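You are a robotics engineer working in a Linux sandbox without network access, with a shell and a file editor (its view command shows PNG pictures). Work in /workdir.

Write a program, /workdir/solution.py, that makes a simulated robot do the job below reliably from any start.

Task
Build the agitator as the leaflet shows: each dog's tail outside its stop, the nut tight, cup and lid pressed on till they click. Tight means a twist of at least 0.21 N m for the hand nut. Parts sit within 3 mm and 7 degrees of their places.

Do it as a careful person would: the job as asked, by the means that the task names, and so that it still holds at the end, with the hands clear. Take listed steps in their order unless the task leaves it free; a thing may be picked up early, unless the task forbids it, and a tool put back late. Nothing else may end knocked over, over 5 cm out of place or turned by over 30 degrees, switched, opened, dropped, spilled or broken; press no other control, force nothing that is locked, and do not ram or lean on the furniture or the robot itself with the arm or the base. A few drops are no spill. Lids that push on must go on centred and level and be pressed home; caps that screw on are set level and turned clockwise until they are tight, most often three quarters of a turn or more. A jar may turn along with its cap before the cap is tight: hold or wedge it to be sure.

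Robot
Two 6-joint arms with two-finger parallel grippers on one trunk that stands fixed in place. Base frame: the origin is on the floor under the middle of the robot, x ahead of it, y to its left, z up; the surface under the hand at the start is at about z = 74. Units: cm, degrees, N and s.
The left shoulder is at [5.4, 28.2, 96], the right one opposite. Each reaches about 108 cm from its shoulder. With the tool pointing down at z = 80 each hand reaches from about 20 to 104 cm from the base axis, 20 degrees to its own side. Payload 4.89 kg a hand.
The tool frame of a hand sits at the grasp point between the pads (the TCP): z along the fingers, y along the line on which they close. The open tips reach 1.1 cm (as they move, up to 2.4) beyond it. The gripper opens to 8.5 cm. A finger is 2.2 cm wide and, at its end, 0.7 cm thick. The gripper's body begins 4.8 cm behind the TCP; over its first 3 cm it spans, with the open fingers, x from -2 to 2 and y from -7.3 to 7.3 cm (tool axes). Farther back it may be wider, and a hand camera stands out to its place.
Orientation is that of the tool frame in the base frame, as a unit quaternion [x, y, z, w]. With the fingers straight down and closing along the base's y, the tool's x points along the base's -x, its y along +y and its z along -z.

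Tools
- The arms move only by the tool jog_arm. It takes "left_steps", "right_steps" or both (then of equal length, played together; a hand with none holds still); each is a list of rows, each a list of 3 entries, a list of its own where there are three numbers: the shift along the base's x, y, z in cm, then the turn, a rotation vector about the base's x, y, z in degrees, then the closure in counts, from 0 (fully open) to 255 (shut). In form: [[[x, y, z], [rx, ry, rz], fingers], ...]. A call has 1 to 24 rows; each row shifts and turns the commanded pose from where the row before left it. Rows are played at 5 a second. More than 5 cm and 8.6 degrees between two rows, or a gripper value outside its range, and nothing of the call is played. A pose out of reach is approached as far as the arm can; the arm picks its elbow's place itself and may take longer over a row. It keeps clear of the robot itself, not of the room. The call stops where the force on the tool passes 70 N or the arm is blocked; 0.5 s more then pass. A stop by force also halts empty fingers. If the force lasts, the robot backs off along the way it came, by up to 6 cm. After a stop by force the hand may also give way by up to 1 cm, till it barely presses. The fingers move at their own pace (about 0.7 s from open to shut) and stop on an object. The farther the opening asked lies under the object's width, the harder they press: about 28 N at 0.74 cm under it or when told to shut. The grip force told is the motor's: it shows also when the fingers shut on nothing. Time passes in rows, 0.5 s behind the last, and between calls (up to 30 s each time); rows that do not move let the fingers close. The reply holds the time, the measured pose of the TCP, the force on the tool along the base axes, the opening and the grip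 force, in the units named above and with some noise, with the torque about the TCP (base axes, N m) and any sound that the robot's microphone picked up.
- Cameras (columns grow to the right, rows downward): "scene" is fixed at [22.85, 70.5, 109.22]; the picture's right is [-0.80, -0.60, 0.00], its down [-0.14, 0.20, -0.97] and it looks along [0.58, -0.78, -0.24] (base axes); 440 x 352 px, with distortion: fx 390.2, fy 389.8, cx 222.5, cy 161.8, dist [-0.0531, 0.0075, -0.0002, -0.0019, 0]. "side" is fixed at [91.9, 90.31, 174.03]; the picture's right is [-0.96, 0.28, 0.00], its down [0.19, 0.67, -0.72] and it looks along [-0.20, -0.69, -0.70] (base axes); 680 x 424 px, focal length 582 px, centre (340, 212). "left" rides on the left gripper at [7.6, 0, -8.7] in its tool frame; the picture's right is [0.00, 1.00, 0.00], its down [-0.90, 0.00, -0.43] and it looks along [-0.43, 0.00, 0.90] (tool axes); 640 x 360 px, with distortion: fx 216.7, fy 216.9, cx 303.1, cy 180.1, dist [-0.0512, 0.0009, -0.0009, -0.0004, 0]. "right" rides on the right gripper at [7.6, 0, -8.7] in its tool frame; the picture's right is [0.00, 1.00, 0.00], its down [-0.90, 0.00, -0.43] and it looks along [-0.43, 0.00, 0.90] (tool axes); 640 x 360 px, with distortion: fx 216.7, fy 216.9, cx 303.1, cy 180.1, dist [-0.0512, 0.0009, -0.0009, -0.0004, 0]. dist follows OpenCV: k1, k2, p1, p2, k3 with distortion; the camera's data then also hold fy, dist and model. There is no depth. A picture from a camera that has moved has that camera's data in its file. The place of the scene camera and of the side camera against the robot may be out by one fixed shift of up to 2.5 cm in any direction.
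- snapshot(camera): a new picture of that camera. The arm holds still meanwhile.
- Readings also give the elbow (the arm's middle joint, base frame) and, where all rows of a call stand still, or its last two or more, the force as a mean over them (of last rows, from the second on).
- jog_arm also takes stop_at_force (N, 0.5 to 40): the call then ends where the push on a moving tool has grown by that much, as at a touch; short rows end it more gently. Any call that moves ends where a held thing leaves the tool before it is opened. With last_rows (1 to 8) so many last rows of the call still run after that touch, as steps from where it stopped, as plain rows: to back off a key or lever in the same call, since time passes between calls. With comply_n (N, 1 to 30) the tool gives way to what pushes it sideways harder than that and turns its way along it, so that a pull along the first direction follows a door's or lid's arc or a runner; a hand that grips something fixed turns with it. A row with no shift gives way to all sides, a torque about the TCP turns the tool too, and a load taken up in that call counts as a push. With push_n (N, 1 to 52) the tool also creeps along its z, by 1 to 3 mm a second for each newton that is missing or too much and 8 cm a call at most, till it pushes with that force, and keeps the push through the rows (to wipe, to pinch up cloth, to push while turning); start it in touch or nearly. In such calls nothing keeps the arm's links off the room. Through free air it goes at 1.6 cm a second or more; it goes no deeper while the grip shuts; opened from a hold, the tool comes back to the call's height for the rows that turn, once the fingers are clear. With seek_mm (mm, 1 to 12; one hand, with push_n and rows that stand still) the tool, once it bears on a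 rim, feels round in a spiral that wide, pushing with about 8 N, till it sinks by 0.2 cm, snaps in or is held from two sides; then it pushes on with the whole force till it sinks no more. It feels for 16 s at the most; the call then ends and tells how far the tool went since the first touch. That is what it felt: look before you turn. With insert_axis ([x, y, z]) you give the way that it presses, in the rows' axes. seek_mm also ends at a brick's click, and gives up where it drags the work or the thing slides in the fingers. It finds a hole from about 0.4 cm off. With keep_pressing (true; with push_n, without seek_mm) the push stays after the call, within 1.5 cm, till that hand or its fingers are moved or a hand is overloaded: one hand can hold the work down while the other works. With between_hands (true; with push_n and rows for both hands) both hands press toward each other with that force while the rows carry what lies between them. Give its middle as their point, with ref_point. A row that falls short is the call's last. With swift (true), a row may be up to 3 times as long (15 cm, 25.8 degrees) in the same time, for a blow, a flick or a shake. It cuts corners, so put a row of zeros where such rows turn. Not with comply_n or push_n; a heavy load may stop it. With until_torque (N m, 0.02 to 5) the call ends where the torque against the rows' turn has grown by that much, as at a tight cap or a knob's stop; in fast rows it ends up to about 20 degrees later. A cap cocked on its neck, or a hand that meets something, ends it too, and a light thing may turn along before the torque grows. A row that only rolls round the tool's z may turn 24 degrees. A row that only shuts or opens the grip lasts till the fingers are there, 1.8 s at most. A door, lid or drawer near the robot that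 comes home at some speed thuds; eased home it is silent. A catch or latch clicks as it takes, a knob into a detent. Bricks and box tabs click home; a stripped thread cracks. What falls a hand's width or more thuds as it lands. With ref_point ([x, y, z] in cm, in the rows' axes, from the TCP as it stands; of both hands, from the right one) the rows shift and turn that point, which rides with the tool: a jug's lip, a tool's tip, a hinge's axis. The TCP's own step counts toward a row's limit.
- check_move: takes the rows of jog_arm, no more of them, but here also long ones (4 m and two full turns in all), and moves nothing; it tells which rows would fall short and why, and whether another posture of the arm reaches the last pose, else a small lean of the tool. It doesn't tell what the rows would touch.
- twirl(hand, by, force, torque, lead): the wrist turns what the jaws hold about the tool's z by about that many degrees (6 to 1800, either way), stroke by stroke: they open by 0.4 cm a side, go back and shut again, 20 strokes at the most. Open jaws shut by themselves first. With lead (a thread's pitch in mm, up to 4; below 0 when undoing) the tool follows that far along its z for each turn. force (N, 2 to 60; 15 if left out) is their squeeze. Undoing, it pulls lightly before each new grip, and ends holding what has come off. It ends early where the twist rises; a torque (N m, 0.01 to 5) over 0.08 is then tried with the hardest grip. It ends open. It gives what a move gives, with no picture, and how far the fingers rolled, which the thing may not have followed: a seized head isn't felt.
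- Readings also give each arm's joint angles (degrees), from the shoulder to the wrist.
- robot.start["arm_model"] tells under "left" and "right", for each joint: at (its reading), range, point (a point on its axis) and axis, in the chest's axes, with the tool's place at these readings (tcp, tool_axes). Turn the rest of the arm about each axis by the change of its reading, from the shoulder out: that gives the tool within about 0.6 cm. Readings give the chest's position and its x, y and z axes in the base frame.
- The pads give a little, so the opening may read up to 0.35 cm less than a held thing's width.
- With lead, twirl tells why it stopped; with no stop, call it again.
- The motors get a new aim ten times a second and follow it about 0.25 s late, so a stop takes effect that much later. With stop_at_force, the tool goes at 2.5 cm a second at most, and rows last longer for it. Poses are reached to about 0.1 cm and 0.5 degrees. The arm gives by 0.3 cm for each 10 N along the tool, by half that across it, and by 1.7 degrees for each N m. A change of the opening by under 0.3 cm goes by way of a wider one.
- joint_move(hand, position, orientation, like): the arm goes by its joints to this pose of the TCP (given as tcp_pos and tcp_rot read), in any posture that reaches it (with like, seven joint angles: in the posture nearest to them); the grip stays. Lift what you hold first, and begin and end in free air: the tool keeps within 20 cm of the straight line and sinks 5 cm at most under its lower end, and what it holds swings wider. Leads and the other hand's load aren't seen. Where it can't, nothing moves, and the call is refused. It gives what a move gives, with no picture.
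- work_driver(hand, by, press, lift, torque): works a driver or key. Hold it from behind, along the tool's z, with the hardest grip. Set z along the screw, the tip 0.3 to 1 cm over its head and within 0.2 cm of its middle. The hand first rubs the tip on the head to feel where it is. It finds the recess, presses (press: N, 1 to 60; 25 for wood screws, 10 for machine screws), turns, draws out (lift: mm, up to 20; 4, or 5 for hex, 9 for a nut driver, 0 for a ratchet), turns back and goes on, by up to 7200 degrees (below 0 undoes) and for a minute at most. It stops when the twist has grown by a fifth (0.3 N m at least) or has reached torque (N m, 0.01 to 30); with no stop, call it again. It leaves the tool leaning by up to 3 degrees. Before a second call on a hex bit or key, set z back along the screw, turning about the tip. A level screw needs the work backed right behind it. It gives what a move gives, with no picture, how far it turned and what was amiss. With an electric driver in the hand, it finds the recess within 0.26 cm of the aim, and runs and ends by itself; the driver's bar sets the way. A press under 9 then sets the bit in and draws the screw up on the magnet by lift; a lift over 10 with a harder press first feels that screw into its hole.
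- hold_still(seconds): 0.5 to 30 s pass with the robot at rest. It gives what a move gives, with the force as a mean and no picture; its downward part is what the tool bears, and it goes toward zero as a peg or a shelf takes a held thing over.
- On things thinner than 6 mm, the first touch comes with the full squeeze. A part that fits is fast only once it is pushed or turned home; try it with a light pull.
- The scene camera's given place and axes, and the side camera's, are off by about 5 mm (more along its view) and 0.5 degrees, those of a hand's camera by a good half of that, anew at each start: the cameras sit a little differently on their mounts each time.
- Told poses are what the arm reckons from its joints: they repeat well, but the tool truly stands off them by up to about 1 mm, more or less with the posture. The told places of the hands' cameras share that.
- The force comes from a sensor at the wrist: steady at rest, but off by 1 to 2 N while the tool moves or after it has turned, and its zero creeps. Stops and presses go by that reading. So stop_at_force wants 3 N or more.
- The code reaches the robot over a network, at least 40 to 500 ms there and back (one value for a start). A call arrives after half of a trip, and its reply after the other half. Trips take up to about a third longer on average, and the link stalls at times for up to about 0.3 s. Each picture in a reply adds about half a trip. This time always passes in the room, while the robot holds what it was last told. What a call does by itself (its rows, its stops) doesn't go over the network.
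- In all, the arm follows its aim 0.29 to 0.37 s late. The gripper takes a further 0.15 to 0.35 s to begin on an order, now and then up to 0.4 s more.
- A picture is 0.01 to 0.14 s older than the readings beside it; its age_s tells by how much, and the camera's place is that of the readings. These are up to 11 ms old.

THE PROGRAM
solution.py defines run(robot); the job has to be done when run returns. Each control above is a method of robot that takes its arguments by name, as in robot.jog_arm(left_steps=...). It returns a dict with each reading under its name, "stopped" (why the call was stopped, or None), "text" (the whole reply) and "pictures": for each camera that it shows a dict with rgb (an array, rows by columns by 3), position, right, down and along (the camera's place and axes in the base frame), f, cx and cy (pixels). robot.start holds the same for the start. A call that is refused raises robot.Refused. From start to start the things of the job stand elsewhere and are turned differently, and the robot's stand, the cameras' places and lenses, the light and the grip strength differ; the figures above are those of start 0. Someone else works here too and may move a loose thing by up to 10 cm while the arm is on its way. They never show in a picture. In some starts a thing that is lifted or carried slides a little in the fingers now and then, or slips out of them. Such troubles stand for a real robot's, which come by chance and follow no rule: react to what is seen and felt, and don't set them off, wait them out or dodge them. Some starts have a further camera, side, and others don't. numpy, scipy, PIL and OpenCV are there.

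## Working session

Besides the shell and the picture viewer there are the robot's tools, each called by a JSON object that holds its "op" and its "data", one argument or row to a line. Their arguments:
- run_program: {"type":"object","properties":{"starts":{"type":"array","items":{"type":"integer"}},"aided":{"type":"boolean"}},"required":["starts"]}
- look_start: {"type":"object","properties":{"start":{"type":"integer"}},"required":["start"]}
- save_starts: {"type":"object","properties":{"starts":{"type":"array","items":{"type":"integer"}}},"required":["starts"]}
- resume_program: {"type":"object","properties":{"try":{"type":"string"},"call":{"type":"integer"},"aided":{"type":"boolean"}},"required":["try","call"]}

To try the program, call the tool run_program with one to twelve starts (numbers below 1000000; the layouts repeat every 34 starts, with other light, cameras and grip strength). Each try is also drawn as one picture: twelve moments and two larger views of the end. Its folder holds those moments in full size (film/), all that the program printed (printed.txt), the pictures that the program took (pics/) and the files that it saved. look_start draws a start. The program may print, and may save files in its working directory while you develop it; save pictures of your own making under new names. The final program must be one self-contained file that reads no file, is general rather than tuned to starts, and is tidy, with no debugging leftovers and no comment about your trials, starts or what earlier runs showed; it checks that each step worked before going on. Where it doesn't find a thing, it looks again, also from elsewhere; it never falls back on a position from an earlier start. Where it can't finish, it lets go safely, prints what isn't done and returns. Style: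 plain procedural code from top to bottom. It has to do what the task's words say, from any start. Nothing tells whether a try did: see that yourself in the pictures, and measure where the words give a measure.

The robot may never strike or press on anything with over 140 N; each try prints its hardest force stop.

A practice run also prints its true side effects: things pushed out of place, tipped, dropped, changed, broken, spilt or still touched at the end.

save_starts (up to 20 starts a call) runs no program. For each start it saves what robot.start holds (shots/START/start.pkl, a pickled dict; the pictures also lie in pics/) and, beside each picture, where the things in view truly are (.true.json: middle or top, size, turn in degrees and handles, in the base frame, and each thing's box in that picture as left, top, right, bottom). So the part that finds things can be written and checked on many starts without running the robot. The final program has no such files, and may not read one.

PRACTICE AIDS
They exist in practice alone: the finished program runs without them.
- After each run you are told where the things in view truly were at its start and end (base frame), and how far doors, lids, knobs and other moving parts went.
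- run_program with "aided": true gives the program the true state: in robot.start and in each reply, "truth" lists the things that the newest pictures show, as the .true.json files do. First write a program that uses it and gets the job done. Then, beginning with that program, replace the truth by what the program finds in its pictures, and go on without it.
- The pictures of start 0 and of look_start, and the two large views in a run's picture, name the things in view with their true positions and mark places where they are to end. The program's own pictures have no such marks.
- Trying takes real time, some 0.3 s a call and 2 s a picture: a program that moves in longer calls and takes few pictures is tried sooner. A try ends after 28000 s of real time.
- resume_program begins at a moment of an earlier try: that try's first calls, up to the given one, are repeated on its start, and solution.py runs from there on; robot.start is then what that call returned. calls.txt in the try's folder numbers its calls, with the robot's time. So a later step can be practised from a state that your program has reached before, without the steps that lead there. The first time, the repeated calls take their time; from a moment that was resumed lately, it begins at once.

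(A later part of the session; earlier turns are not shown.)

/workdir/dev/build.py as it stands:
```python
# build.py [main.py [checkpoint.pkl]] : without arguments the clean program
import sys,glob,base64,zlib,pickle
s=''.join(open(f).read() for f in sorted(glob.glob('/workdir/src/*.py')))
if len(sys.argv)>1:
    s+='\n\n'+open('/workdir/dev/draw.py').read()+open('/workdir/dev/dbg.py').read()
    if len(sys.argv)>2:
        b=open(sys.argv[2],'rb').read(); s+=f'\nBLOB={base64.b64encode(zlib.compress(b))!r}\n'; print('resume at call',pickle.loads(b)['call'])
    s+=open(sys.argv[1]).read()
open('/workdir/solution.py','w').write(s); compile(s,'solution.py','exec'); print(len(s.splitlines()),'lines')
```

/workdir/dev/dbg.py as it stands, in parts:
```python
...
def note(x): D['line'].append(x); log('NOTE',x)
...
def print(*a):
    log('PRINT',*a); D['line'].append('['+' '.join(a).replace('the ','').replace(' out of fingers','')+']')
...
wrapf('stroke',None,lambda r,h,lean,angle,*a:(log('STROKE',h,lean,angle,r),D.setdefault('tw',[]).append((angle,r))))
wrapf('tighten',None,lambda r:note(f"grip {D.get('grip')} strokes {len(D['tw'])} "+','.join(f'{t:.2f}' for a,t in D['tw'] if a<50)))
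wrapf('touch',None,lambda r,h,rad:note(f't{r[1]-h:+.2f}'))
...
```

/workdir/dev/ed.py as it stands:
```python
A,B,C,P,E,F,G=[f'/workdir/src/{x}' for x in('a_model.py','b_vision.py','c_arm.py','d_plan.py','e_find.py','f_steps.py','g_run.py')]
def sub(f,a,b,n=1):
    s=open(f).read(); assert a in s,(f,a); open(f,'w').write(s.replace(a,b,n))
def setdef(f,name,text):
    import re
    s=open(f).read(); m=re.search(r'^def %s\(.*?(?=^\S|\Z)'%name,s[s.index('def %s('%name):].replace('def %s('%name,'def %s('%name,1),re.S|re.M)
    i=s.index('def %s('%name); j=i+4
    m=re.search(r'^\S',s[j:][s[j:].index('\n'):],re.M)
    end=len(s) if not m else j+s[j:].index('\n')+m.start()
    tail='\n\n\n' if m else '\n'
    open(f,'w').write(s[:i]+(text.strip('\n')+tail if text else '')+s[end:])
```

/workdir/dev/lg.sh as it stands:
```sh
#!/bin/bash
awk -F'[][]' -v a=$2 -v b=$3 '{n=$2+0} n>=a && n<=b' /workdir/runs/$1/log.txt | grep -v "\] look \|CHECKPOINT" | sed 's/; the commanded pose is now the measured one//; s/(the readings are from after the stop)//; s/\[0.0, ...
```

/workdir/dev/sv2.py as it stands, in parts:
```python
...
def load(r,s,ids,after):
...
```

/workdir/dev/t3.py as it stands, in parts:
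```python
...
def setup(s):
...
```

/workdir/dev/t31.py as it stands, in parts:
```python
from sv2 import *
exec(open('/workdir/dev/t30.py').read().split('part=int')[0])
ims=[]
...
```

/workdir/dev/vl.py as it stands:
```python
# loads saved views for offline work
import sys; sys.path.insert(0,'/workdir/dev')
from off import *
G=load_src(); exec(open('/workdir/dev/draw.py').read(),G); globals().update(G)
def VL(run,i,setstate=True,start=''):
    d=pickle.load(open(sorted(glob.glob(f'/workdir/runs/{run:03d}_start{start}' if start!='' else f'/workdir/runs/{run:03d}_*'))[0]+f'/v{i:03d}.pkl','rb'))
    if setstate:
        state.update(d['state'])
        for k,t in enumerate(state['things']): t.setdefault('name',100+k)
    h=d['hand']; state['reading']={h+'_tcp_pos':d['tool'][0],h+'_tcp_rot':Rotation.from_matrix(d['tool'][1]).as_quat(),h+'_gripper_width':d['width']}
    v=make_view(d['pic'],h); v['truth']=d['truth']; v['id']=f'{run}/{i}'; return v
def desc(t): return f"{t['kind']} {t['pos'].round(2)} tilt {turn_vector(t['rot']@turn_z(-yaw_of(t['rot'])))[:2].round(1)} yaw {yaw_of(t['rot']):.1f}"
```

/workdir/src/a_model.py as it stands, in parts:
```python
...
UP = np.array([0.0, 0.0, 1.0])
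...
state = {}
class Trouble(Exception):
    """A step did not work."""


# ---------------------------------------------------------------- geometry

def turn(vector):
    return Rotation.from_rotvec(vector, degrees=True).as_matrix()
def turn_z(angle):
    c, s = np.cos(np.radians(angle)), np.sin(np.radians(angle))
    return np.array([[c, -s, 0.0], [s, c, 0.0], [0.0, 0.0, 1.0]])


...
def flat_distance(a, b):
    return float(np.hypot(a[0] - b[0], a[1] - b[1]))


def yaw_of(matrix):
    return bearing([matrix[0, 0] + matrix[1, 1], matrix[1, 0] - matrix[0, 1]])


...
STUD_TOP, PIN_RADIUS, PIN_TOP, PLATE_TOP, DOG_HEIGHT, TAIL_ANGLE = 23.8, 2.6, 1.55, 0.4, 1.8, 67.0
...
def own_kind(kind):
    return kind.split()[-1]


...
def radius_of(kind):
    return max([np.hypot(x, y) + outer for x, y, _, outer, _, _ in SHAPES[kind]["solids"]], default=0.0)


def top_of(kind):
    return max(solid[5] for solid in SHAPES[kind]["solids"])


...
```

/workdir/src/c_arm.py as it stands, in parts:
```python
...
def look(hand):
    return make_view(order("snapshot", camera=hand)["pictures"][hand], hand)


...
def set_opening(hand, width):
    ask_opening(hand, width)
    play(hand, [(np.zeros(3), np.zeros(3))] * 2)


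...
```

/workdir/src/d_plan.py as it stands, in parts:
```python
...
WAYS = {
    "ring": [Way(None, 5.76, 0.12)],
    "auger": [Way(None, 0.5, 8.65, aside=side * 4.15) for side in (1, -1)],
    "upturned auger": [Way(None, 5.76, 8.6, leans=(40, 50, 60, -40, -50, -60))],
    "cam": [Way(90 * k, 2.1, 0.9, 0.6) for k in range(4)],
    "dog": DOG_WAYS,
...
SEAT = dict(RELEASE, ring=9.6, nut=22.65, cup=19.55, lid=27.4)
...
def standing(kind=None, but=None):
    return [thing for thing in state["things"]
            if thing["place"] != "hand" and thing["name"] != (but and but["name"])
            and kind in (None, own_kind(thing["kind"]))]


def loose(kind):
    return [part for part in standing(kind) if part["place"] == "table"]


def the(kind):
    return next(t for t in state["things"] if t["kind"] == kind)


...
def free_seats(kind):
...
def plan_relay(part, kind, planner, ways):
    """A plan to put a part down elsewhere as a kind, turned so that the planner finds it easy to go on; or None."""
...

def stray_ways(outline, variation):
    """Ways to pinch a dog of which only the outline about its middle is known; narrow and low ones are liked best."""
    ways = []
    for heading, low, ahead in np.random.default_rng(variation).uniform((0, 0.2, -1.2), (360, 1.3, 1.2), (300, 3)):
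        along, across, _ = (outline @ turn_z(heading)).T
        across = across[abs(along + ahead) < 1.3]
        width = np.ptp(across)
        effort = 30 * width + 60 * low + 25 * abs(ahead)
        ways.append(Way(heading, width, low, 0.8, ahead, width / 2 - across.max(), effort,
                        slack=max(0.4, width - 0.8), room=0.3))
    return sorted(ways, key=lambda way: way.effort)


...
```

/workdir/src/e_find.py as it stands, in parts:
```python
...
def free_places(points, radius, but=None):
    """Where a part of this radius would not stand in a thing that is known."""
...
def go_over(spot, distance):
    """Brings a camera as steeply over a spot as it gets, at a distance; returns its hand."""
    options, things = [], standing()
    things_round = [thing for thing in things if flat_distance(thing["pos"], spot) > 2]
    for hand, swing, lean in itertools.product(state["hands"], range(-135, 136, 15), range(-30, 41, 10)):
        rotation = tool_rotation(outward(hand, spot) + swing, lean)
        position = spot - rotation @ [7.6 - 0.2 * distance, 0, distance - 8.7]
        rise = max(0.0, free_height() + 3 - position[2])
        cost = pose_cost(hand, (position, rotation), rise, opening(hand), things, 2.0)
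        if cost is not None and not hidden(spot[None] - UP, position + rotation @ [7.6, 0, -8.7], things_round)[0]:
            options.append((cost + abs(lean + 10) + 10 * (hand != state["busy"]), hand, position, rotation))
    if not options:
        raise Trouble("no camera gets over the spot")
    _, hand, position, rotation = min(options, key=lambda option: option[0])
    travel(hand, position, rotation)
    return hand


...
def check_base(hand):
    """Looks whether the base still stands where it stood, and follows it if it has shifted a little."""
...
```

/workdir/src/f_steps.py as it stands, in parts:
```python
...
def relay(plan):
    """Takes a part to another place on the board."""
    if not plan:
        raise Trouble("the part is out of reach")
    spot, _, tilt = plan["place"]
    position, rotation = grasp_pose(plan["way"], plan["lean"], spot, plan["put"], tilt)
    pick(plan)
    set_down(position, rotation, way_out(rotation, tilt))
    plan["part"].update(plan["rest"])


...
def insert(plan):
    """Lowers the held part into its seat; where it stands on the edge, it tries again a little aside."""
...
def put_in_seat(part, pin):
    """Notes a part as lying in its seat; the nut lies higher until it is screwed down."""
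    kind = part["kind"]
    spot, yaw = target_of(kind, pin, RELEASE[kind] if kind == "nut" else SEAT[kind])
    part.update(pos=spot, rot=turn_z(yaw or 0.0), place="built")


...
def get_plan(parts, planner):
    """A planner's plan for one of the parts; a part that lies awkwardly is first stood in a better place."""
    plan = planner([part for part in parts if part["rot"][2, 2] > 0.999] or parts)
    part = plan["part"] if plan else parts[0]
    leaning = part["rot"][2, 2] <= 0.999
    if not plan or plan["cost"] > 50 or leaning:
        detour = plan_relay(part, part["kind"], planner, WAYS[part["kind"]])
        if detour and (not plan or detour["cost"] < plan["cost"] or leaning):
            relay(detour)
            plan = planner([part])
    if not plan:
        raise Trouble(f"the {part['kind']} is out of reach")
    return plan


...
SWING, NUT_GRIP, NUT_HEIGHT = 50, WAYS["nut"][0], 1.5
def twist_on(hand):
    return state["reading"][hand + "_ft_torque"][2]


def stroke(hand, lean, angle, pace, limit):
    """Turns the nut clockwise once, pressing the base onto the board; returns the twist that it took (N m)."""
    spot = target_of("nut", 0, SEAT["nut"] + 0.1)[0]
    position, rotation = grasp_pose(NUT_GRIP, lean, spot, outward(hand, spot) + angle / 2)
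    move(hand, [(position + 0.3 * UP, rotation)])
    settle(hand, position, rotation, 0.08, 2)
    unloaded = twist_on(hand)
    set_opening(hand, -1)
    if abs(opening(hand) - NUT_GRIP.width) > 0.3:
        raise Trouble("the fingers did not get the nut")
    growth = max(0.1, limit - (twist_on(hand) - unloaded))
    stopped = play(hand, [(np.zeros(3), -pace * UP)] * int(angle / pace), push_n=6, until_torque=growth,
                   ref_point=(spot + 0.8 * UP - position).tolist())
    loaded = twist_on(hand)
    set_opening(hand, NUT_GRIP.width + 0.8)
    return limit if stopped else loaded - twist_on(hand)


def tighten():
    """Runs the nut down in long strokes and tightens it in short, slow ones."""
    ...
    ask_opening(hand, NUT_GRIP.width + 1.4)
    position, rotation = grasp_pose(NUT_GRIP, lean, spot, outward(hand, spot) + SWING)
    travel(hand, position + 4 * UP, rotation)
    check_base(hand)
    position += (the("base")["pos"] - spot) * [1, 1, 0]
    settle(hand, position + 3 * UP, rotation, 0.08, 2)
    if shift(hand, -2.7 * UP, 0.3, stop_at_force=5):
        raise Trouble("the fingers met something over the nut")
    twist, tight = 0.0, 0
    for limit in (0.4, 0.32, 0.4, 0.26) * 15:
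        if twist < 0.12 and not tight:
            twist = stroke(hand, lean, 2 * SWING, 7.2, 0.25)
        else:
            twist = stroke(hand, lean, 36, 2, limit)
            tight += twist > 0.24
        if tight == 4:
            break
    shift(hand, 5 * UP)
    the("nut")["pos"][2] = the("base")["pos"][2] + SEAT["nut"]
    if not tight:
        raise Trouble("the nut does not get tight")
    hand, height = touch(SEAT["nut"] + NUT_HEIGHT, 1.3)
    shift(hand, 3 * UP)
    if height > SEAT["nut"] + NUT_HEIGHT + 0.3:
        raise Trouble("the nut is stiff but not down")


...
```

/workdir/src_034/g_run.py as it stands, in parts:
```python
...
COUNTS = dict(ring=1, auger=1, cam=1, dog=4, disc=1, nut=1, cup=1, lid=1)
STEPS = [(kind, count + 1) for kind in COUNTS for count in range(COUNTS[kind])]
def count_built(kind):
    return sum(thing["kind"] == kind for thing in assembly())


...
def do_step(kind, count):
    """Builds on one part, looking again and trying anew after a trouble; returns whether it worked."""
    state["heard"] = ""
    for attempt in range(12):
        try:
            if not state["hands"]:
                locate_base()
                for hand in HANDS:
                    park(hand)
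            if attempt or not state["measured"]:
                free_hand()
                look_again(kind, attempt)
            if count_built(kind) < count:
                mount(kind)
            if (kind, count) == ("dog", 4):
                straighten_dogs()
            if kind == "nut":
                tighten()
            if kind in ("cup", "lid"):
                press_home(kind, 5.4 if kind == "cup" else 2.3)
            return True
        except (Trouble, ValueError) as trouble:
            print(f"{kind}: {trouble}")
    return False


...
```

{"op": "run_program", "data": {
  "starts": [154],
  "aided": true
}}

```text
start 154: the program ran to its end; ended at 1386 s after 631 calls; force stops 0; side effects: none; picture: runs/035_start154/film.png
truly, at the start (base frame, cm): agitator base middle [87.2, 2.9, 86.8], turned -90.0 degrees; thrust ring middle [88.8, 41.9, 75.3], turned -25.0 degrees; auger middle [88.8, 27.7, 79.7], turned 58.0 degrees; dog cam middle [71.3, -19.0, 75.7], turned -60.0 degrees; drive dog middle [75.5, -39.4, 75.8], turned -137.0 degrees; drive dog middle [80.6, -14.9, 75.8], turned 124.0 degrees; drive dog middle [84.5, -34.6, 75.8], turned -176.0 degrees; drive dog middle [77.1, -34.3, 75.8], turned 141.0 degrees; retainer disc middle [77.3, 31.5, 76.0], turned -90.0 degrees; hand nut middle [70.4, 36.7, 75.7], turned 70.0 degrees; softener cup middle [89.3, -21.6, 79.1], turned -167.0 degrees; cup lid middle [95.6, -36.4, 76.1], turned 180.0 degrees
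truly, at the end (base frame, cm): agitator base middle [87.1, 2.9, 86.8], turned -90.0 degrees; thrust ring middle [87.2, 3.0, 84.8], turned -54.0 degrees; auger middle [87.1, 2.9, 90.1], turned 44.0 degrees; dog cam middle [87.1, 3.0, 94.7], turned 0.0 degrees; drive dog middle [89.8, 3.5, 95.2], turned -1.0 degrees; drive dog middle [89.6, -28.4, 75.2], turned -179.0 degrees; drive dog middle [87.7, 0.2, 95.2], turned -90.0 degrees; retainer disc middle [77.3, 31.5, 76.0], turned -90.0 degrees; hand nut middle [70.4, 36.7, 75.7], turned 70.0 degrees; softener cup middle [89.3, -21.6, 79.1], turned -167.0 degrees; cup lid middle [95.6, -36.4, 76.1], turned 180.0 degrees
| 0:ring S0@4 t-0.25 l40/24 x1 -0.47 m0.47 | 56:auger l25/8 x1 +0.00 m0.79 | 75:cam l20/7 x1 -0.04 m0.44 | 94:dog r30p/29 [dog: dog slipped] S1@113 ODD{('dog',(89.6,-28.4,75.2)):90} il0.64(90) r30p/30 x4 -0.15 m0.66 | 191:dog r20p/37 x1 -0.07 m0.59 | 210:dog r0/31R [dog: dog slipped] S1@219 ODD{('dog',(89.6,-28.4,75.2)):90} il0.63(90) r0/30R l20p/28 x1 -0.09 m0.47 | 285:dog [dog: lying dog is out of reach] S1@286 ODD{('dog',(89.6,-28.4,75.2)):90} il0.63(90) [dog: lying dog is out of reach] S2@316 ODD{('dog',(89.6,-28.4,75.2)):90} il0.63(90) [dog: lying dog is out of reach] S3@347 ODD{('dog',(89.6,-28.4,75.2)):90} il0.63(90) [dog: lying dog is out of reach] S4@379 ODD{('dog',(89.6,-28.4,75.2)):90} il0.63(90) [dog: lying dog is out of reach] S5@411 ODD{('dog',(89.6,-28.4,75.2)):90} il0.63(90) [dog: lying dog is out of reach] S6@443 ODD{('dog',(89.6,-28.4,75.2)):90} il0.68(90) [dog: lying dog is out of reach] S7@475 ODD{('dog',(89.6,-28.4,75.2)):90} il0.66(90) [dog: lying dog is out of reach] S8@506 ODD{('dog',(89.6,-28.4,75.2)):90} il0.66(90) [dog: lying dog is out of reach] S9@537 ODD{('dog',(89.6,-28.4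,75.2)):90} il0.67(90) [dog: lying dog is out of reach] S10@568 ODD{('dog',(89.6,-28.4,75.2)):90} il0.62(90) [dog: lying dog is out of reach] S11@599 ODD{('dog',(89.6,-28.4,75.2)):90} il0.62(90) [dog: lying dog is out of reach] [Not done: dog, disc, nut, cup, lid] | end 631 1385s []
```

```bash
cd /workdir; cat > /tmp/e1.py <<'EOF'
import sys; sys.path.insert(0,'/workdir/dev')
from ed import *
sub(A,'''    """A step did not work."""
''','''    """A step did not work."""


class NoRoom(Trouble):
    """The gripper cannot get at a part."""
''')
sub(E,'raise Trouble("no camera gets over the spot")','raise NoRoom("no camera gets over the spot")')
sub(F,'raise Trouble("the part is out of reach")','raise NoRoom("the part is out of reach")')
sub(F,'''raise Trouble(f"the {part['kind']} is out of reach")''','''raise NoRoom(f"the {part['kind']} is out of reach")''')
sub(P,'''def stray_ways(''','''def plan_room(parts):
    """A plan to take the loose part that stands most in the way of these parts far from them, or None."""
    def gap(other):
        distance = min(flat_distance(other["pos"], part["pos"]) for part in parts)
        return distance - radius_of(other["kind"]) - top_of(other["kind"])

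    others = [other for other in standing() if other["place"] == "table" and other["kind"] in WAYS
              and own_kind(other["kind"]) != own_kind(parts[0]["kind"]) and gap(other) < 10]
    for other in sorted(others, key=gap):
        plan = plan_relay(other, other["kind"], lambda rests: dict(cost=5 * max(0, 20 - gap(rests[0]))),
                          WAYS[other["kind"]])
        if plan:
            return plan
    return None


def stray_ways(''')
sub(G,'''    state["heard"] = ""
''','''    state["heard"], hemmed_in = "", False
''')
sub(G,'''            if count_built(kind) < count:
''','''            if hemmed_in and loose(kind):
                relay(plan_room(loose(kind)))
            if count_built(kind) < count:
''')
sub(G,'''            print(f"{kind}: {trouble}")
''','''            hemmed_in = isinstance(trouble, NoRoom)
            print(f"{kind}: {trouble}")
''')
EOF
python /tmp/e1.py; grep -l "plan_mounting" dev/t*.py | tail -3; cat dev/off.py; tail -n 30 $(grep -l "plan_mounting" dev/t*.py | tail -1); ps aux --sort=-%cpu | head -4 | cut -c1-150
```

```text
dev/t16.py
dev/t3.py
# offline helpers: loads the source pieces
import sys,pickle,glob,json,os,time
def load_src(*names):
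    g={}
    for n in sorted(glob.glob('/workdir/src/*.py')):
        if names and os.path.basename(n)[0] not in names: continue
        exec(compile(open(n).read(),n,'exec'),g)
    return g
from vl import *
import json,itertools
W=pickle.load(open('/workdir/dev/walls.pkl','rb'))
def setup(s):
    d=pickle.load(open(f'/workdir/shots/{s}/start.pkl','rb')); T={}
    for c in ('scene','left','right','side'):
        for t in json.load(open(f'/workdir/shots/{s}/pics/000_{c}.true.json'))['things']: T[(t['name'],tuple(t['centre']))]=t
    state.clear(); state.update(reading=d,board=74.9,balls={},held=None,arms={h:read_arm(d,h) for h in HANDS})
    state['things']=[x for x in map(from_truth,T.values()) if x and x['kind']!='leaflet']; b=the('base'); y=yaw_of(b['rot'])+90
    state['things']+=[new_thing('leaflet',b['pos']+turn_z(y)@[15.8,-22.7,0],y),new_thing('rest',b['pos']+turn_z(y)@[-10,28.6,0])]
    state.update(middle=b['pos'].copy(),forward=bearing(b['pos'])); state['hands']=[h for h in HANDS if can_serve(h)]
    yaw=45 if s==32 else 0; p,n=W[s]; dist=58.3 if s==14 else (b['pos']-p)@n
    note_wall(b['pos']-dist*turn_z(yaw)[:,1],yaw); return b
def f(p): return 'NONE' if not p else f"{p['hand'][0]}{p['lean']}{'p' if p['way'][2] and p['way'][3]>2 else ''}/{p['cost']:.0f}"
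if __name__=='__main__':
  for s in map(int,sys.argv[1:]):
    b=setup(s); out=[]; t0=time.time()
    for k,n in STEPS:
        parts=[p for p in standing(k) if p['place']=='table']; seats=free_seats(k)
        if not parts: out.append('-'); continue
        plan=plan_mounting(parts,seats); o=f(plan)
        if not plan or plan['cost']>50:
            r=plan_relay(plan['part'] if plan else parts[0],seats); o+='>R'+f(r)
            if r and (not plan or r['cost']<plan['cost']):
                r['part'].update(pos=r['spot'],rot=turn_z(r['target'][1])); plan=plan_mounting(parts,seats); o+='>'+f(plan)
        out.append(o)
        if plan: put_in_seat(plan['part'],plan['target'])
    print(s,''.join(h[0] for h in state['hands']),' '.join(out),round(time.time()-t0),flush=True)
USER       PID %CPU %MEM    VSZ   RSS TTY      STAT START   TIME COMMAND
root     11201  0.4  0.0      0     0 ?        I    10:26   0:54 [kdamond.0]
root         1  0.4  0.3  67236 14484 ?        S<Ll Dec22   4:29 /process_api --firecracker-init --addr 0.0.0.0:2024 --max-ws-buffer-size 32768 --bloc
```

```bash
cd /workdir; cat > /tmp/e1.py <<'EOF'
import sys; sys.path.insert(0,'/workdir/dev')
from ed import *
sub(G,'''            if hemmed_in and loose(kind):
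                relay(plan_room(loose(kind)))
''','''            room = hemmed_in and loose(kind) and plan_room(loose(kind))
            if room:
                relay(room)
''')
EOF
python /tmp/e1.py; cd dev; cat > t55.py <<'EOF'
import sys
import t3
from t3 import *
import vl
G=vl.G
def relay(plan):
    if not plan: raise NoRoom('x')
    plan['part'].update(plan['rest']); OUT.append('R'+plan['part']['kind'][:3])
G['relay']=relay; G['travel']=lambda *a:None
def attempt(kind):
    parts=loose(kind)
    if kind=='dog':
        for d in parts: go_over(d['pos']+DOG_HEIGHT*UP,12)
        if parts[0]['kind']!='dog':
            plan=get_plan(parts,plan_tipping); plan['part']['kind']='dog'
    return get_plan(parts,plan_mounting)
rng=np.random.default_rng(int(sys.argv[1])); T0=time.time()
while time.time()-T0<float(sys.argv[2]):
    s=int(rng.integers(34)); b=setup(s); state['busy']=None; OUT=[]
    kind=rng.choice(['dog','dog','lying dog','lying dog','ring','auger','cam','disc','nut','cup','lid']); own=own_kind(kind)
    if any(len(loose(k))<(1) for k in COUNTS): continue
    for k,n in STEPS:
        if (k,n)==(own,COUNTS[own]): break
        if loose(k) and not (k==own and len(loose(k))==1):
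            ps=loose(k); put_in_seat(ps[rng.integers(len(ps))],rng.choice(list(free_seats(k))))
    part=loose(own)[0]
    for _ in range(200):
        p=part['pos']+rng.uniform(4,10)*turn_z(rng.uniform(0,360))[:,0]
        rel=(p-b['pos'])@turn_z(yaw_of(b['rot'])+90)
        if rel[0]>-18+radius_of(own) and abs(rel[1])<50 and free_places(p[None,None],radius_of(own)+.7)[0,0] : break
    else: continue
    part.update(pos=p,kind=kind,rot=turn_z(rng.uniform(0,360))); t0=time.time(); res='FAIL'
    for k in range(3):
        try:
            plan=attempt(own); res='ok' if k==0 else 'ROOM'; break
        except NoRoom as e:
            OUT.append(str(e)[:9]); room=plan_room(loose(own))
            if not room: break
            relay(room)
    near=sorted((round(flat_distance(t['pos'],p),1),t['kind']) for t in standing(but=part) if t['place']=='table')[:2]
    print(res,s,kind,rel[:2].round(1),OUT,near if res!='ok' else '',round(time.time()-t0),flush=True)
EOF
(python t55.py 1 240 > /tmp/n.txt 2>&1 &  python t55.py 2 240 > /tmp/c.txt 2>&1; wait); cat /tmp/n.txt /tmp/c.txt | awk '{print $1,$3}' | sort | uniq -c | paste - - - -; cat /tmp/n.txt /tmp/c.txt | grep -v ^ok | tr -d "'" | cut -c1-150 | head -50
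```

```text
      2 ROOM dog	      2 ROOM lying	     24 ok auger	     39 ok cam
     32 ok cup	     41 ok disc	     70 ok dog	     29 ok lid
     77 ok lying	     48 ok nut	     38 ok ring	
ROOM 25 dog [ 13. -25.] [the dog i, Rcup, Rdog] [(3.7, leaflet), (19.3, lid)] 11
ROOM 5 lying dog [  9.6 -26.9] [the lying, Rcup, Rlyi] [(7.5, leaflet), (11.0, lid)] 4
ROOM 10 dog [  6.3 -15.3] [the dog i, Rcup] [(12.1, leaflet), (16.5, base)] 3
ROOM 26 lying dog [ -2.3 -16.5] [the lying, Rcup, Rlyi] [(16.6, base), (18.6, lid)] 4
```

```bash
cd /workdir; python - <<'EOF'
import pickle
c=pickle.load(open('runs/035_start154/ck_dog4.pkl','rb')); st=c['state']
keep={k:st[k] for k in st if k not in('reading',)}
import sys; sys.path.insert(0,'dev')
from vl import *
state.update(st)
for d in loose('dog'): d['kind']='dog'; put_in_seat(d,list(free_seats('dog'))[0])
for k in('disc','nut'): put_in_seat(loose(k)[0],0)
state.update(busy='left',closure=dict(left=130,right=0))
c['state']={k:v for k,v in state.items() if k not in('robot','balls')}; c['call']=323; c['step']=8
pickle.dump(c,open('/tmp/ck.pkl','wb'))
EOF
cat > dev/x9.py <<'EOF'
def resumed():
    try: tighten()
    except Trouble as t: print(str(t)); note(','.join(f'{t:.2f}' for a,t in D['tw']))
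    v=look('left'); note(str([(t['name'],t['centre'],t['yaw']) for t in v['truth'] if t['name'] in('agitator base','hand nut')]))
EOF
python dev/build.py dev/x9.py /tmp/ck.pkl; sed -n 320,326p runs/034_start154/calls.txt
```

```text
resume at call 323
2079 lines
320 646.9 s jog_arm
321 648.1 s jog_arm
322 648.3 s snapshot
323 650.4 s jog_arm
324 650.6 s snapshot
325 651.9 s jog_arm
326 652.9 s jog_arm
```

{"op": "resume_program", "data": {
  "try": "034_start154",
  "call": 323,
  "aided": true
}}

```text
start 154: the program ran to its end; ended at 1011 s after 161 calls; force stops 0; side effects: agit nut is still touched; picture: runs/036_start154/film.png
truly, at the start (base frame, cm): agitator base middle [87.2, 2.9, 86.8], turned -90.0 degrees; thrust ring middle [88.8, 41.9, 75.3], turned -25.0 degrees; auger middle [88.8, 27.7, 79.7], turned 58.0 degrees; dog cam middle [71.3, -19.0, 75.7], turned -60.0 degrees; drive dog middle [75.5, -39.4, 75.8], turned -137.0 degrees; drive dog middle [80.6, -14.9, 75.8], turned 124.0 degrees; drive dog middle [84.5, -34.6, 75.8], turned -176.0 degrees; drive dog middle [77.1, -34.3, 75.8], turned 141.0 degrees; retainer disc middle [77.3, 31.5, 76.0], turned -90.0 degrees; hand nut middle [70.4, 36.7, 75.7], turned 70.0 degrees; softener cup middle [89.3, -21.6, 79.1], turned -167.0 degrees; cup lid middle [95.6, -36.4, 76.1], turned 180.0 degrees
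truly, at the end (base frame, cm): agitator base middle [89.6, 4.1, 86.8], turned -129.0 degrees; thrust ring middle [89.6, 4.1, 84.8], turned -94.0 degrees; auger middle [89.6, 4.1, 90.1], turned 5.0 degrees; dog cam middle [89.6, 4.1, 94.7], turned -39.0 degrees; drive dog middle [92.1, 2.8, 95.2], turned -36.0 degrees; drive dog middle [87.2, 5.3, 95.2], turned 143.0 degrees; drive dog middle [90.9, 6.6, 95.2], turned 52.0 degrees; drive dog middle [88.4, 1.6, 95.2], turned -130.0 degrees; retainer disc middle [89.6, 4.1, 96.4], turned -148.0 degrees; hand nut middle [89.6, 4.1, 98.5], turned 170.0 degrees; softener cup middle [89.3, -21.6, 79.1], turned -167.0 degrees; cup lid middle [95.6, -36.4, 76.1], turned 180.0 degrees; agitator kit board middle [95.2, 2.9, 74.9], turned -90.0 degrees; leaflet middle [112.1, -19.7, 88.2], turned -90.0 degrees
[fingers did not get nut] 0.25,0.07,0.25,0.05,0.25,0.03,0.25,0.04,0.25,0.06,0.25,0.10,0.25,0.05,0.25,0.06,0.25,0.05,0.25,0.09,0.25,0.04,0.25,0.10,0.25,0.12,0.04,0.25,0.13,0.09 [('agitator base', [89.6, 4.1, 86.8], -129.0), ('hand nut', [89.6, 4.1, 98.5], 170.0)] | end 484 1011s []
```

```bash
cd /workdir; dev/lg.sh 036_start154 324 372 190 | sed 's/ref_point[^}]*}//' | cut -c1-185
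```

```text
[324  651.5]    l 1 [0.11,0.19,-0.11] [-0.0,0.1,0.1] 130  -> [86.85,2.87,104.12] F [1.9,-1.6,1.1] T [0.17,0.24,0.05] w 4.16 0.1  
[325  651.5] fit 001 base table by [-0.07,-0.12,-0.05] 0 at [86.96,2.82,74.73] [0.0,0.0] -0.1 agree [0.56,491.0]  err [-0.14,0.02,-0.17] -0.1 tilt 0
[326  653.0]    l 1 [-0.1,-0.14,-0.99] [-0.1,0.1,0.2] 130  -> [86.71,2.76,103.09] F [1.8,-1.7,1.2] T [0.18,0.25,0.05] w 4.16 0.0  
[327  655.8]    l 10 [0.0,0.0,-2.7] 0 130 sf5 -> [86.71,2.76,100.42] F [0.0,0.1,-0.1] T [-0.03,-0.03,0.0] w 4.16 0.2  
[328  656.8]    l 1 [0.04,-0.03,0.13] [0.1,-0.3,-0.4] 130  -> [86.76,2.68,100.51] F [0.3,0.0,-0.5] T [-0.01,0.0,-0.02] w 4.16 0.1  
[329  657.9]    l 1 [-0.01,0.05,-0.26] [-0.2,0.2,0.2] 130  -> [86.7,2.74,100.35] F [0.0,0.2,-0.1] T [-0.02,-0.02,-0.03] w 4.16 0.0  
[330  659.7]    l 2 0 0 255  -> [86.71,2.72,100.36] F [-2.8,-0.9,1.4] T [-0.04,-0.01,-0.05] w 2.76 41.8  
[331  663.5]    l 13 0 [0.0,0.0,-93.6] 255 {'push_n': 6,'until_torque': 0.27,' -> [87.0,3.27,100.33] F [-5.9,3.3,-2.
[332  665.3]    l 2 0 0 148  -> [87.0,3.27,100.33] F [-5.2,2.8,-3.4] T [-0.45,-0.69,0.27] w 3.6 0.2  
[332  665.3] STROKE left 18 100 0.25
[333  667.7]    l 8 [-0.27,-0.42,0.22] [0.0,-0.3,58.5] 148  -> [86.8,2.81,100.55] F [-1.7,1.5,-1.7] T [-0.19,-0.29,-0.04] w 3.6 0.0  
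[334  668.8]    l 1 [-0.07,0.04,-0.3] [-0.1,0.1,-0.1] 148  -> [86.68,2.88,100.25] F [-1.8,0.9,-1.2] T [-0.12,-0.27,0.01] w 3.6 0.2  
[335  670.4]    l 2 0 0 255  -> [86.7,2.96,100.22] F [-1.3,4.0,-0.9] T [-0.14,-0.23,0.01] w 2.68 41.0  
[336  675.3]    l 18 0 [0.0,0.0,-36.0] 255 {'push_n': 6,'until_torque': 0.32,' -> [86.95,3.13,100.21] F [-2.4,6.9,5.
[337  677.5]    l 2 0 0 148  -> [86.95,3.13,100.21] F [-3.9,2.5,-2.8] T [-0.38,-0.55,0.09] w 3.56 0.1  
[337  677.5] STROKE left 18 36 0.07
[338  680.2]    l 9 [-0.2,-0.4,0.34] [0.3,-0.1,68.1] 148  -> [86.69,2.65,100.12] F [-0.2,0.0,-0.4] T [0.02,-0.04,-0.04] w 3.56 0.0  
[339  681.2]    l 1 [0.06,0.08,0.13] [0.0,-0.2,0.1] 148  -> [86.77,2.74,100.27] F [0.0,0.0,-0.3] T [-0.01,-0.02,-0.02] w 3.56 0.0  
[340  683.0]    l 2 0 0 255  -> [86.78,2.65,100.26] F [0.6,-2.5,0.1] T [-0.06,-0.02,-0.03] w 2.72 41.4  
[341  686.7]    l 13 0 [0.0,0.0,-93.6] 255 {'push_n': 6,'until_torque': 0.26,' -> [87.15,3.27,100.24] F [-5.2,2.6,-2
[342  688.3]    l 2 0 0 148  -> [87.15,3.27,100.24] F [-5.1,3.0,-3.1] T [-0.46,-0.67,0.22] w 3.56 0.2  
[342  688.3] STROKE left 18 100 0.25
[343  690.5]    l 7 [-0.42,-0.42,0.31] [0.1,0.2,52.7] 148  -> [86.73,2.81,100.49] F [-1.4,0.7,-1.2] T [-0.07,-0.23,0.0] w 3.56 0.0  
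[344  691.6]    l 1 [0.0,0.04,-0.24] [0.0,-0.1,-0.0] 148  -> [86.74,2.88,100.28] F [-1.8,1.1,-1.1] T [-0.11,-0.26,-0.02] w 3.56 0.0  
[345  693.2]    l 2 0 0 255  -> [86.76,2.92,100.28] F [-1.8,4.0,-0.9] T [-0.11,-0.31,0.02] w 2.76 42.2  
[346  698.4]    l 18 0 [0.0,0.0,-36.0] 255 {'push_n': 6,'until_torque': 0.22,' -> [87.05,3.13,100.27] F [-1.5,7.4,4.
[347  700.9]    l 2 0 0 148  -> [87.05,3.13,100.27] F [-4.0,2.6,-2.7] T [-0.38,-0.55,0.11] w 3.52 0.0  
[347  700.9] STROKE left 18 36 0.05
[348  703.5]    l 9 [-0.3,-0.4,0.28] [-0.2,0.4,67.8] 148  -> [86.69,2.58,100.03] F [-0.1,0.0,-0.5] T [0.01,-0.03,0.0] w 3.52 0.2  
[349  704.5]    l 1 [0.06,0.15,0.22] [0.2,-0.3,-0.0] 148  -> [86.69,2.77,100.33] F [-0.3,-0.1,-0.2] T [-0.04,-0.06,-0.06] w 3.52 0.3  
[350  706.3]    l 2 0 0 255  -> [86.69,2.7,100.43] F [0.6,-1.9,1.0] T [-0.11,-0.09,-0.09] w 2.76 41.9  
[351  710.6]    l 13 0 [0.0,0.0,-93.6] 255 {'push_n': 6,'until_torque': 0.28,' -> [87.07,3.24,100.36] F [-3.8,2.2,-1
[352  712.2]    l 2 0 0 148  -> [87.06,3.24,100.37] F [-5.0,3.3,-3.0] T [-0.52,-0.66,0.23] w 3.6 0.1  
[352  712.2] STROKE left 18 100 0.25
[353  714.4]    l 7 [-0.33,-0.39,0.18] [0.1,0.3,55.5] 148  -> [86.68,2.8,100.62] F [-2.3,1.6,-1.4] T [-0.19,-0.34,-0.02] w 3.6 0.2  
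[354  715.4]    l 1 [0.05,0.05,-0.37] [0.1,-0.1,-0.2] 148  -> [86.76,2.86,100.21] F [-2.2,1.3,-1.5] T [-0.16,-0.33,-0.01] w 3.6 0.0  
[355  717.2]    l 2 0 0 255  -> [86.73,2.77,100.25] F [-1.7,-1.0,-0.5] T [-0.24,-0.31,-0.03] w 2.76 41.1  
[356  721.6]    l 18 0 [0.0,0.0,-36.0] 255 {'push_n': 6,'until_torque': 0.34,' -> [86.92,3.14,100.23] F [-3.4,4.7,3.
[357  723.6]    l 2 0 0 148  -> [86.92,3.15,100.23] F [-4.3,2.9,-2.6] T [-0.43,-0.6,0.11] w 3.6 0.0  
[357  723.6] STROKE left 18 36 0.03
[358  726.3]    l 9 [-0.17,-0.42,0.32] [0.1,0.1,68.1] 148  -> [86.72,2.49,100.22] F [-0.1,0.6,0.0] T [-0.06,-0.04,-0.05] w 3.6 0.2  
[359  727.3]    l 1 [0.03,0.24,0.03] [0.0,-0.2,0.1] 148  -> [86.78,2.78,100.21] F [-0.3,0.5,0.0] T [-0.06,-0.07,-0.06] w 3.6 0.0  
[360  728.9]    l 2 0 0 255  -> [86.76,2.66,100.3] F [0.1,-2.0,1.2] T [-0.15,-0.05,-0.08] w 2.76 42.1  
[361  733.0]    l 13 0 [0.0,0.0,-93.6] 255 {'push_n': 6,'until_torque': 0.27,' -> [87.11,3.1,100.28] F [-4.5,3.0,-2.
[362  734.6]    l 2 0 0 148  -> [87.1,3.1,100.28] F [-5.1,3.3,-3.0] T [-0.5,-0.68,0.24] w 3.52 0.1  
[362  734.6] STROKE left 18 100 0.25
[363  737.1]    l 8 [-0.37,-0.25,0.27] [-0.0,0.4,57.3] 148  -> [86.73,2.87,100.56] F [-1.7,1.6,-1.3] T [-0.2,-0.25,-0.04] w 3.52 0.0  
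[364  738.1]    l 1 [0.0,-0.02,-0.31] [-0.1,-0.2,-0.2] 148  -> [86.68,2.88,100.22] F [-1.7,1.4,-1.1] T [-0.15,-0.26,-0.01] w 3.52 0.1  
[365  739.7]    l 2 0 0 255  -> [86.67,2.76,100.28] F [-5.1,-0.1,1.2] T [-0.17,-0.27,-0.02] w 2.76 41.8  
[366  744.2]    l 18 0 [0.0,0.0,-36.0] 255 {'push_n': 6,'until_torque': 0.27,' -> [86.86,3.14,100.26] F [-6.6,7.0,4.
[367  746.4]    l 2 0 0 148  -> [86.87,3.15,100.26] F [-4.0,2.6,-2.5] T [-0.39,-0.58,0.1] w 3.6 0.0  
[367  746.4] STROKE left 18 36 0.04
[368  749.0]    l 9 [-0.12,-0.42,0.29] [-0.1,0.6,67.7] 148  -> [86.73,2.49,100.17] F [-0.2,0.3,-0.2] T [-0.02,-0.04,-0.03] w 3.6 0.0  
[369  750.0]    l 1 [0.02,0.24,0.08] [0.2,-0.2,0.1] 148  -> [86.79,2.73,100.24] F [-0.1,-0.1,-0.2] T [-0.01,-0.04,-0.03] w 3.6 0.0  
[370  751.6]    l 2 0 0 255  -> [86.78,2.66,100.3] F [0.1,-2.2,2.0] T [-0.12,-0.15,-0.07] w 2.68 41.7  
[371  755.7]    l 13 0 [0.0,0.0,-93.6] 255 {'push_n': 6,'until_torque': 0.29000000000000004,' -> [87.1,3.24,100.26] 
[372  757.3]    l 2 0 0 148  -> [87.15,3.34,100.27] F [-5.0,3.3,-3.2] T [-0.52,-0.67,0.28] w 3.56 0.1  
[372  757.3] STROKE left 18 100 0.25
```

```bash
cd /workdir; dev/lg.sh 036_start154 420 484 400 | sed "s/'ref_point[^}]*}//; s/{'push_n': 6,'until_torque'://; s/STOP.*/STOP/; s/ l / /" | grep -v "l 1 \|^\[[0-9 .]*\]    1 " | cut -c1-150
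```

```text
[421  868.6]    2 0 0 255  -> [86.77,2.72,100.33] F [-0.1,-0.4,0.1] T [0.01,-0.09,0.0] w 2.68 41.9  
[422  872.4]    13 0 [0.0,0.0,-93.6] 255  0.24, -> [87.26,3.24,100.29] F [-4.4,2.2,-1.9] T [-0.44,-0.55,0.13] w 2.68 41.4 STOP
[423  874.2]    2 0 0 148  -> [87.13,3.17,100.3] F [-4.6,3.1,-3.0] T [-0.46,-0.63,0.16] w 3.56 0.0  
[423  874.2] STROKE left 18 100 0.25
[424  876.3]    6 [-0.4,-0.32,0.25] [0.2,0.3,44.6] 148  -> [86.78,2.92,100.57] F [-2.2,1.6,-1.7] T [-0.2,-0.36,-0.04] w 3.56 0.1  
[426  879.1]    2 0 0 255  -> [86.7,2.8,100.29] F [-2.4,-0.9,-0.9] T [-0.23,-0.34,-0.07] w 2.76 42.2  
[427  884.8]    18 0 [0.0,0.0,-36.0] 255  0.29000000000000004, -> [87.0,3.29,100.24] F [-1.8,7.5,5.1] T [-0.25,-0.72,0.2] w 2.72 41.2  
[428  886.8]    2 0 0 148  -> [87.0,3.3,100.24] F [-4.1,2.2,-2.6] T [-0.36,-0.56,0.11] w 3.6 0.0  
[428  886.8] STROKE left 18 36 0.09
[429  889.5]    9 [-0.25,-0.57,0.32] [-0.1,0.3,67.5] 148  -> [86.65,2.41,100.14] F [-0.1,-0.2,-0.1] T [0.03,-0.03,0.01] w 3.6 0.0  
[432  893.2]    2 0 0 255  -> [86.77,2.75,100.34] F [2.1,-2.0,-0.1] T [0.08,-0.05,-0.01] w 2.64 41.6  
[433  897.3]    13 0 [0.0,0.0,-93.6] 255  0.16999999999999998, -> [87.05,3.24,100.3] F [-3.6,2.2,-1.7] T [-0.33,-0.53,0.07] w 2.64 41.3 STOP
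[434  898.9]    2 0 0 148  -> [87.05,3.24,100.3] F [-3.8,2.4,-2.5] T [-0.36,-0.53,0.08] w 3.56 0.1  
[434  898.9] STROKE left 18 100 0.25
[435  900.7]    5 [-0.32,-0.39,0.25] [0.1,0.6,32.3] 148  -> [86.76,2.86,100.49] F [-1.8,1.1,-1.1] T [-0.13,-0.27,-0.02] w 3.56 0.2  
[438  904.6]    2 0 0 255  -> [86.75,2.84,100.33] F [-2.1,0.0,1.3] T [-0.18,-0.35,-0.01] w 2.72 42.0  
[439  909.4]    18 0 [0.0,0.0,-36.0] 255  0.35, -> [87.08,3.06,100.32] F [0.9,3.7,2.7] T [-0.41,-0.47,0.16] w 2.68 41.9  
[440  911.4]    2 0 0 148  -> [87.09,3.07,100.32] F [-4.2,2.6,-2.6] T [-0.37,-0.57,0.12] w 3.56 0.2  
[440  911.4] STROKE left 18 36 0.04
[441  914.4]    9 [-0.34,-0.34,0.23] [-0.1,0.1,67.9] 148  -> [86.59,2.5,100.26] F [1.7,-3.0,0.5] T [-0.08,-0.1,-0.07] w 3.64 1.6  
[443  917.1]    2 0 0 255  -> [86.78,2.75,100.28] F [1.8,-3.5,0.5] T [-0.01,-0.1,-0.02] w 2.76 42.0  
[444  920.7]    13 0 [0.0,0.0,-93.6] 255  0.2, -> [87.08,3.3,100.23] F [-4.9,1.7,-1.8] T [-0.4,-0.56,0.06] w 2.76 42.2 STOP
[445  922.4]    2 0 0 148  -> [87.08,3.29,100.23] F [-3.9,2.4,-2.7] T [-0.36,-0.57,0.08] w 3.52 0.0  
[445  922.4] STROKE left 18 100 0.25
[446  924.2]    5 [-0.35,-0.44,0.32] [-0.4,0.5,32.6] 148  -> [86.78,2.88,100.49] F [-1.8,0.9,-1.4] T [-0.11,-0.26,0.0] w 3.52 0.1  
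[448  926.9]    2 0 0 255  -> [86.72,2.79,100.32] F [-2.6,-1.0,-0.9] T [-0.21,-0.3,-0.05] w 2.76 41.7  
[449  932.5]    18 0 [0.0,0.0,-36.0] 255  0.29000000000000004, -> [87.12,3.12,100.28] F [1.0,6.0,5.7] T [-0.57,-0.57,0.23] w 2.76 42.2  
[450  934.8]    2 0 0 148  -> [87.13,3.14,100.27] F [-4.1,2.5,-2.7] T [-0.37,-0.58,0.13] w 3.56 0.1  
[450  934.8] STROKE left 18 36 0.1
[451  937.6]    9 [-0.38,-0.41,0.28] [-0.1,0.5,67.9] 148  -> [86.56,2.4,100.15] F [1.6,-3.3,1.5] T [-0.05,-0.09,-0.06] w 3.6 2.3  
[453  940.2]    2 0 0 255  -> [86.75,2.71,100.23] F [1.1,-2.9,0.5] T [-0.02,-0.08,-0.11] w 2.76 41.7  
[454  944.0]    13 0 [0.0,0.0,-93.6] 255  0.24, -> [87.16,3.37,100.19] F [-3.9,2.9,-1.6] T [-0.45,-0.55,0.08] w 2.76 42.0 STOP
[455  945.6]    2 0 0 148  -> [87.16,3.37,100.18] F [-4.3,2.9,-3.1] T [-0.44,-0.6,0.11] w 3.56 0.0  
[455  945.6] STROKE left 18 100 0.25
[456  947.6]    5 [-0.43,-0.52,0.37] [-0.1,0.3,38.9] 148  -> [86.7,2.83,100.55] F [-2.0,1.3,-1.4] T [-0.14,-0.27,-0.03] w 3.56 0.0  
[458  950.2]    2 0 0 255  -> [86.67,2.73,100.29] F [-2.7,-1.5,-0.8] T [-0.23,-0.35,-0.06] w 2.8 41.7  
[459  955.8]    18 0 [0.0,0.0,-36.0] 255  0.38, -> [87.13,3.22,100.26] F [0.8,7.3,5.0] T [-0.43,-0.75,0.23] w 2.8 41.9  
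[460  957.9]    2 0 0 148  -> [87.13,3.23,100.26] F [-4.0,2.6,-2.8] T [-0.37,-0.54,0.11] w 3.56 0.0  
[460  957.9] STROKE left 18 36 0.12
[461  959.7]    5 [-0.4,-0.38,0.29] [-0.1,0.4,35.8] 148  -> [86.48,2.58,100.06] F [-2.0,1.3,-1.5] T [-0.16,-0.31,0.0] w 3.56 0.1  
[463  962.3]    2 0 0 255  -> [86.7,2.69,100.31] F [-3.2,-1.7,-0.4] T [-0.19,-0.39,-0.06] w 2.8 41.9  
[464  967.5]    18 0 [0.0,0.0,-36.0] 255  0.45, -> [87.12,3.21,100.3] F [-2.7,8.8,5.2] T [-0.43,-0.69,0.14] w 2.76 41.7  
[465  969.6]    2 0 0 148  -> [87.12,3.22,100.3] F [-4.2,2.5,-2.6] T [-0.34,-0.57,0.1] w 3.64 0.1  
[465  969.6] STROKE left 18 36 0.04
[466  972.3]    9 [-0.37,-0.49,0.25] [-0.4,0.1,67.7] 148  -> [86.61,2.39,100.09] F [-0.6,-3.2,0.1] T [-0.07,-0.06,-0.12] w 3.68 0.9  
[468  975.0]    2 0 0 255  -> [86.75,2.77,100.31] F [1.9,-2.0,1.0] T [0.02,-0.07,-0.1] w 2.68 42.2  
[469  978.5]    13 0 [0.0,0.0,-93.6] 255  0.26, -> [87.14,3.31,100.26] F [-4.4,2.5,-1.0] T [-0.44,-0.56,0.09] w 2.68 41.6 STOP
[470  980.1]    2 0 0 148  -> [87.14,3.31,100.26] F [-4.2,2.7,-2.6] T [-0.38,-0.57,0.11] w 3.56 0.1  
[470  980.1] STROKE left 18 100 0.25
[471  982.0]    5 [-0.41,-0.46,0.29] [0.1,0.6,36.9] 148  -> [86.69,2.82,100.55] F [-2.6,1.2,-1.4] T [-0.2,-0.3,-0.04] w 3.56 0.5  
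[473  984.8]    2 0 0 255  -> [86.73,2.87,100.32] F [-2.3,-1.2,-0.4] T [-0.21,-0.33,-0.07] w 2.68 42.0  
[474  990.4]    18 0 [0.0,0.0,-36.0] 255  0.41000000000000003, -> [87.17,3.29,100.29] F [0.4,5.9,5.3] T [-0.5,-0.77,0.27] w 2.68 41.7  
[475  992.2]    2 0 0 148  -> [87.17,3.3,100.29] F [-4.3,2.7,-2.4] T [-0.41,-0.61,0.14] w 3.56 0.1  
[475  992.2] STROKE left 18 36 0.13
[476  994.1]    5 [-0.44,-0.45,0.26] [-0.0,0.3,35.3] 148  -> [86.52,2.54,100.09] F [-2.2,1.5,-1.3] T [-0.18,-0.31,-0.04] w 3.56 0.1  
[478  996.7]    2 0 0 255  -> [86.71,2.73,100.28] F [-3.1,-1.5,-0.4] T [-0.22,-0.33,-0.04] w 2.68 42.1  
[479 1003.1]    18 0 [0.0,0.0,-36.0] 255  0.33, -> [87.06,3.13,100.25] F [-2.0,5.8,5.5] T [-0.46,-0.71,0.22] w 2.68 41.6  
[480 1005.2]    2 0 0 148  -> [87.06,3.14,100.25] F [-4.3,2.3,-2.2] T [-0.34,-0.6,0.13] w 3.56 0.1  
[480 1005.2] STROKE left 18 36 0.09
[481 1007.8]    9 [-0.31,-0.41,0.3] [-0.2,0.4,67.5] 148  -> [86.64,2.44,100.11] F [-1.7,-3.0,0.6] T [0.0,-0.02,-0.09] w 3.6 1.5  
[483 1010.7]    2 0 0 255  -> [86.72,2.79,100.16] F [-2.3,-1.3,-0.1] T [-0.05,-0.05,-0.03] w 0.0 32.0  
[483 1010.7] PRINT the fingers did not get the nut
[483 1010.7] NOTE 0.25,0.07,0.25,0.05,0.25,0.03,0.25,0.04,0.25,0.06,0.25,0.10,0.25,0.05,0.25,0.06,0.25,0.05,0.25,0.09,0.25,0.04,0.25,0.10,0.25,0.12,0.
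[484 1010.7] NOTE [('agitator base',[89.6,4.1,86.8],-129.0),('hand nut',[89.6,4.1,98.5],170.0)]
[484 1010.7] NOTE | end 484 1011s []
```

```bash
cd /workdir; cat > /tmp/e1.py <<'EOF'
import sys; sys.path.insert(0,'/workdir/dev')
from ed import *
sub(F,'''    """Turns the nut clockwise once, pressing the base onto the board; returns the twist that it took (N m)."""
''','''    """Turns the nut clockwise once, pressing the base onto the board; returns the twist that it took (N m).

    The sensor's zero shifts as the tool turns, so the twist is counted from the reading after letting go."""
''')
sub(F,'''    loaded = twist_on(hand)
    set_opening(hand, NUT_GRIP.width + 0.8)
    return limit if stopped else loaded - twist_on(hand)
''','''    loaded = max(twist_on(hand), unloaded + limit) if stopped else twist_on(hand)
    set_opening(hand, NUT_GRIP.width + 0.8)
    return loaded - twist_on(hand)
''')
sub(F,'''    twist, tight = 0.0, 0
    for limit in (0.4, 0.32, 0.4, 0.26) * 15:
        if twist < 0.12 and not tight:
            twist = stroke(hand, lean, 2 * SWING, 7.2, 0.25)
        else:
''','''    the("nut")["pos"][2] = spot[2]
    twist, tight = 0.0, 0
    for limit in (0.4, 0.32, 0.4, 0.28) * 25:
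        if twist < 0.12 and not tight:
            twist = stroke(hand, lean, 2 * SWING, 7.2, 0.25)
        else:
            check_base(hand)
''')
sub(F,'''    the("nut")["pos"][2] = the("base")["pos"][2] + SEAT["nut"]
''','')
sub('/workdir/dev/dbg.py',"""','.join(f'{t:.2f}' for a,t in D['tw'] if a<50)""","""','.join(f"{'L'*(a>50)}{t:.2f}" for a,t in D['tw'] if a<50 or t>.1)""")
EOF
python /tmp/e1.py; python dev/build.py dev/x9.py /tmp/ck.pkl
```

```text
resume at call 323
2082 lines
```

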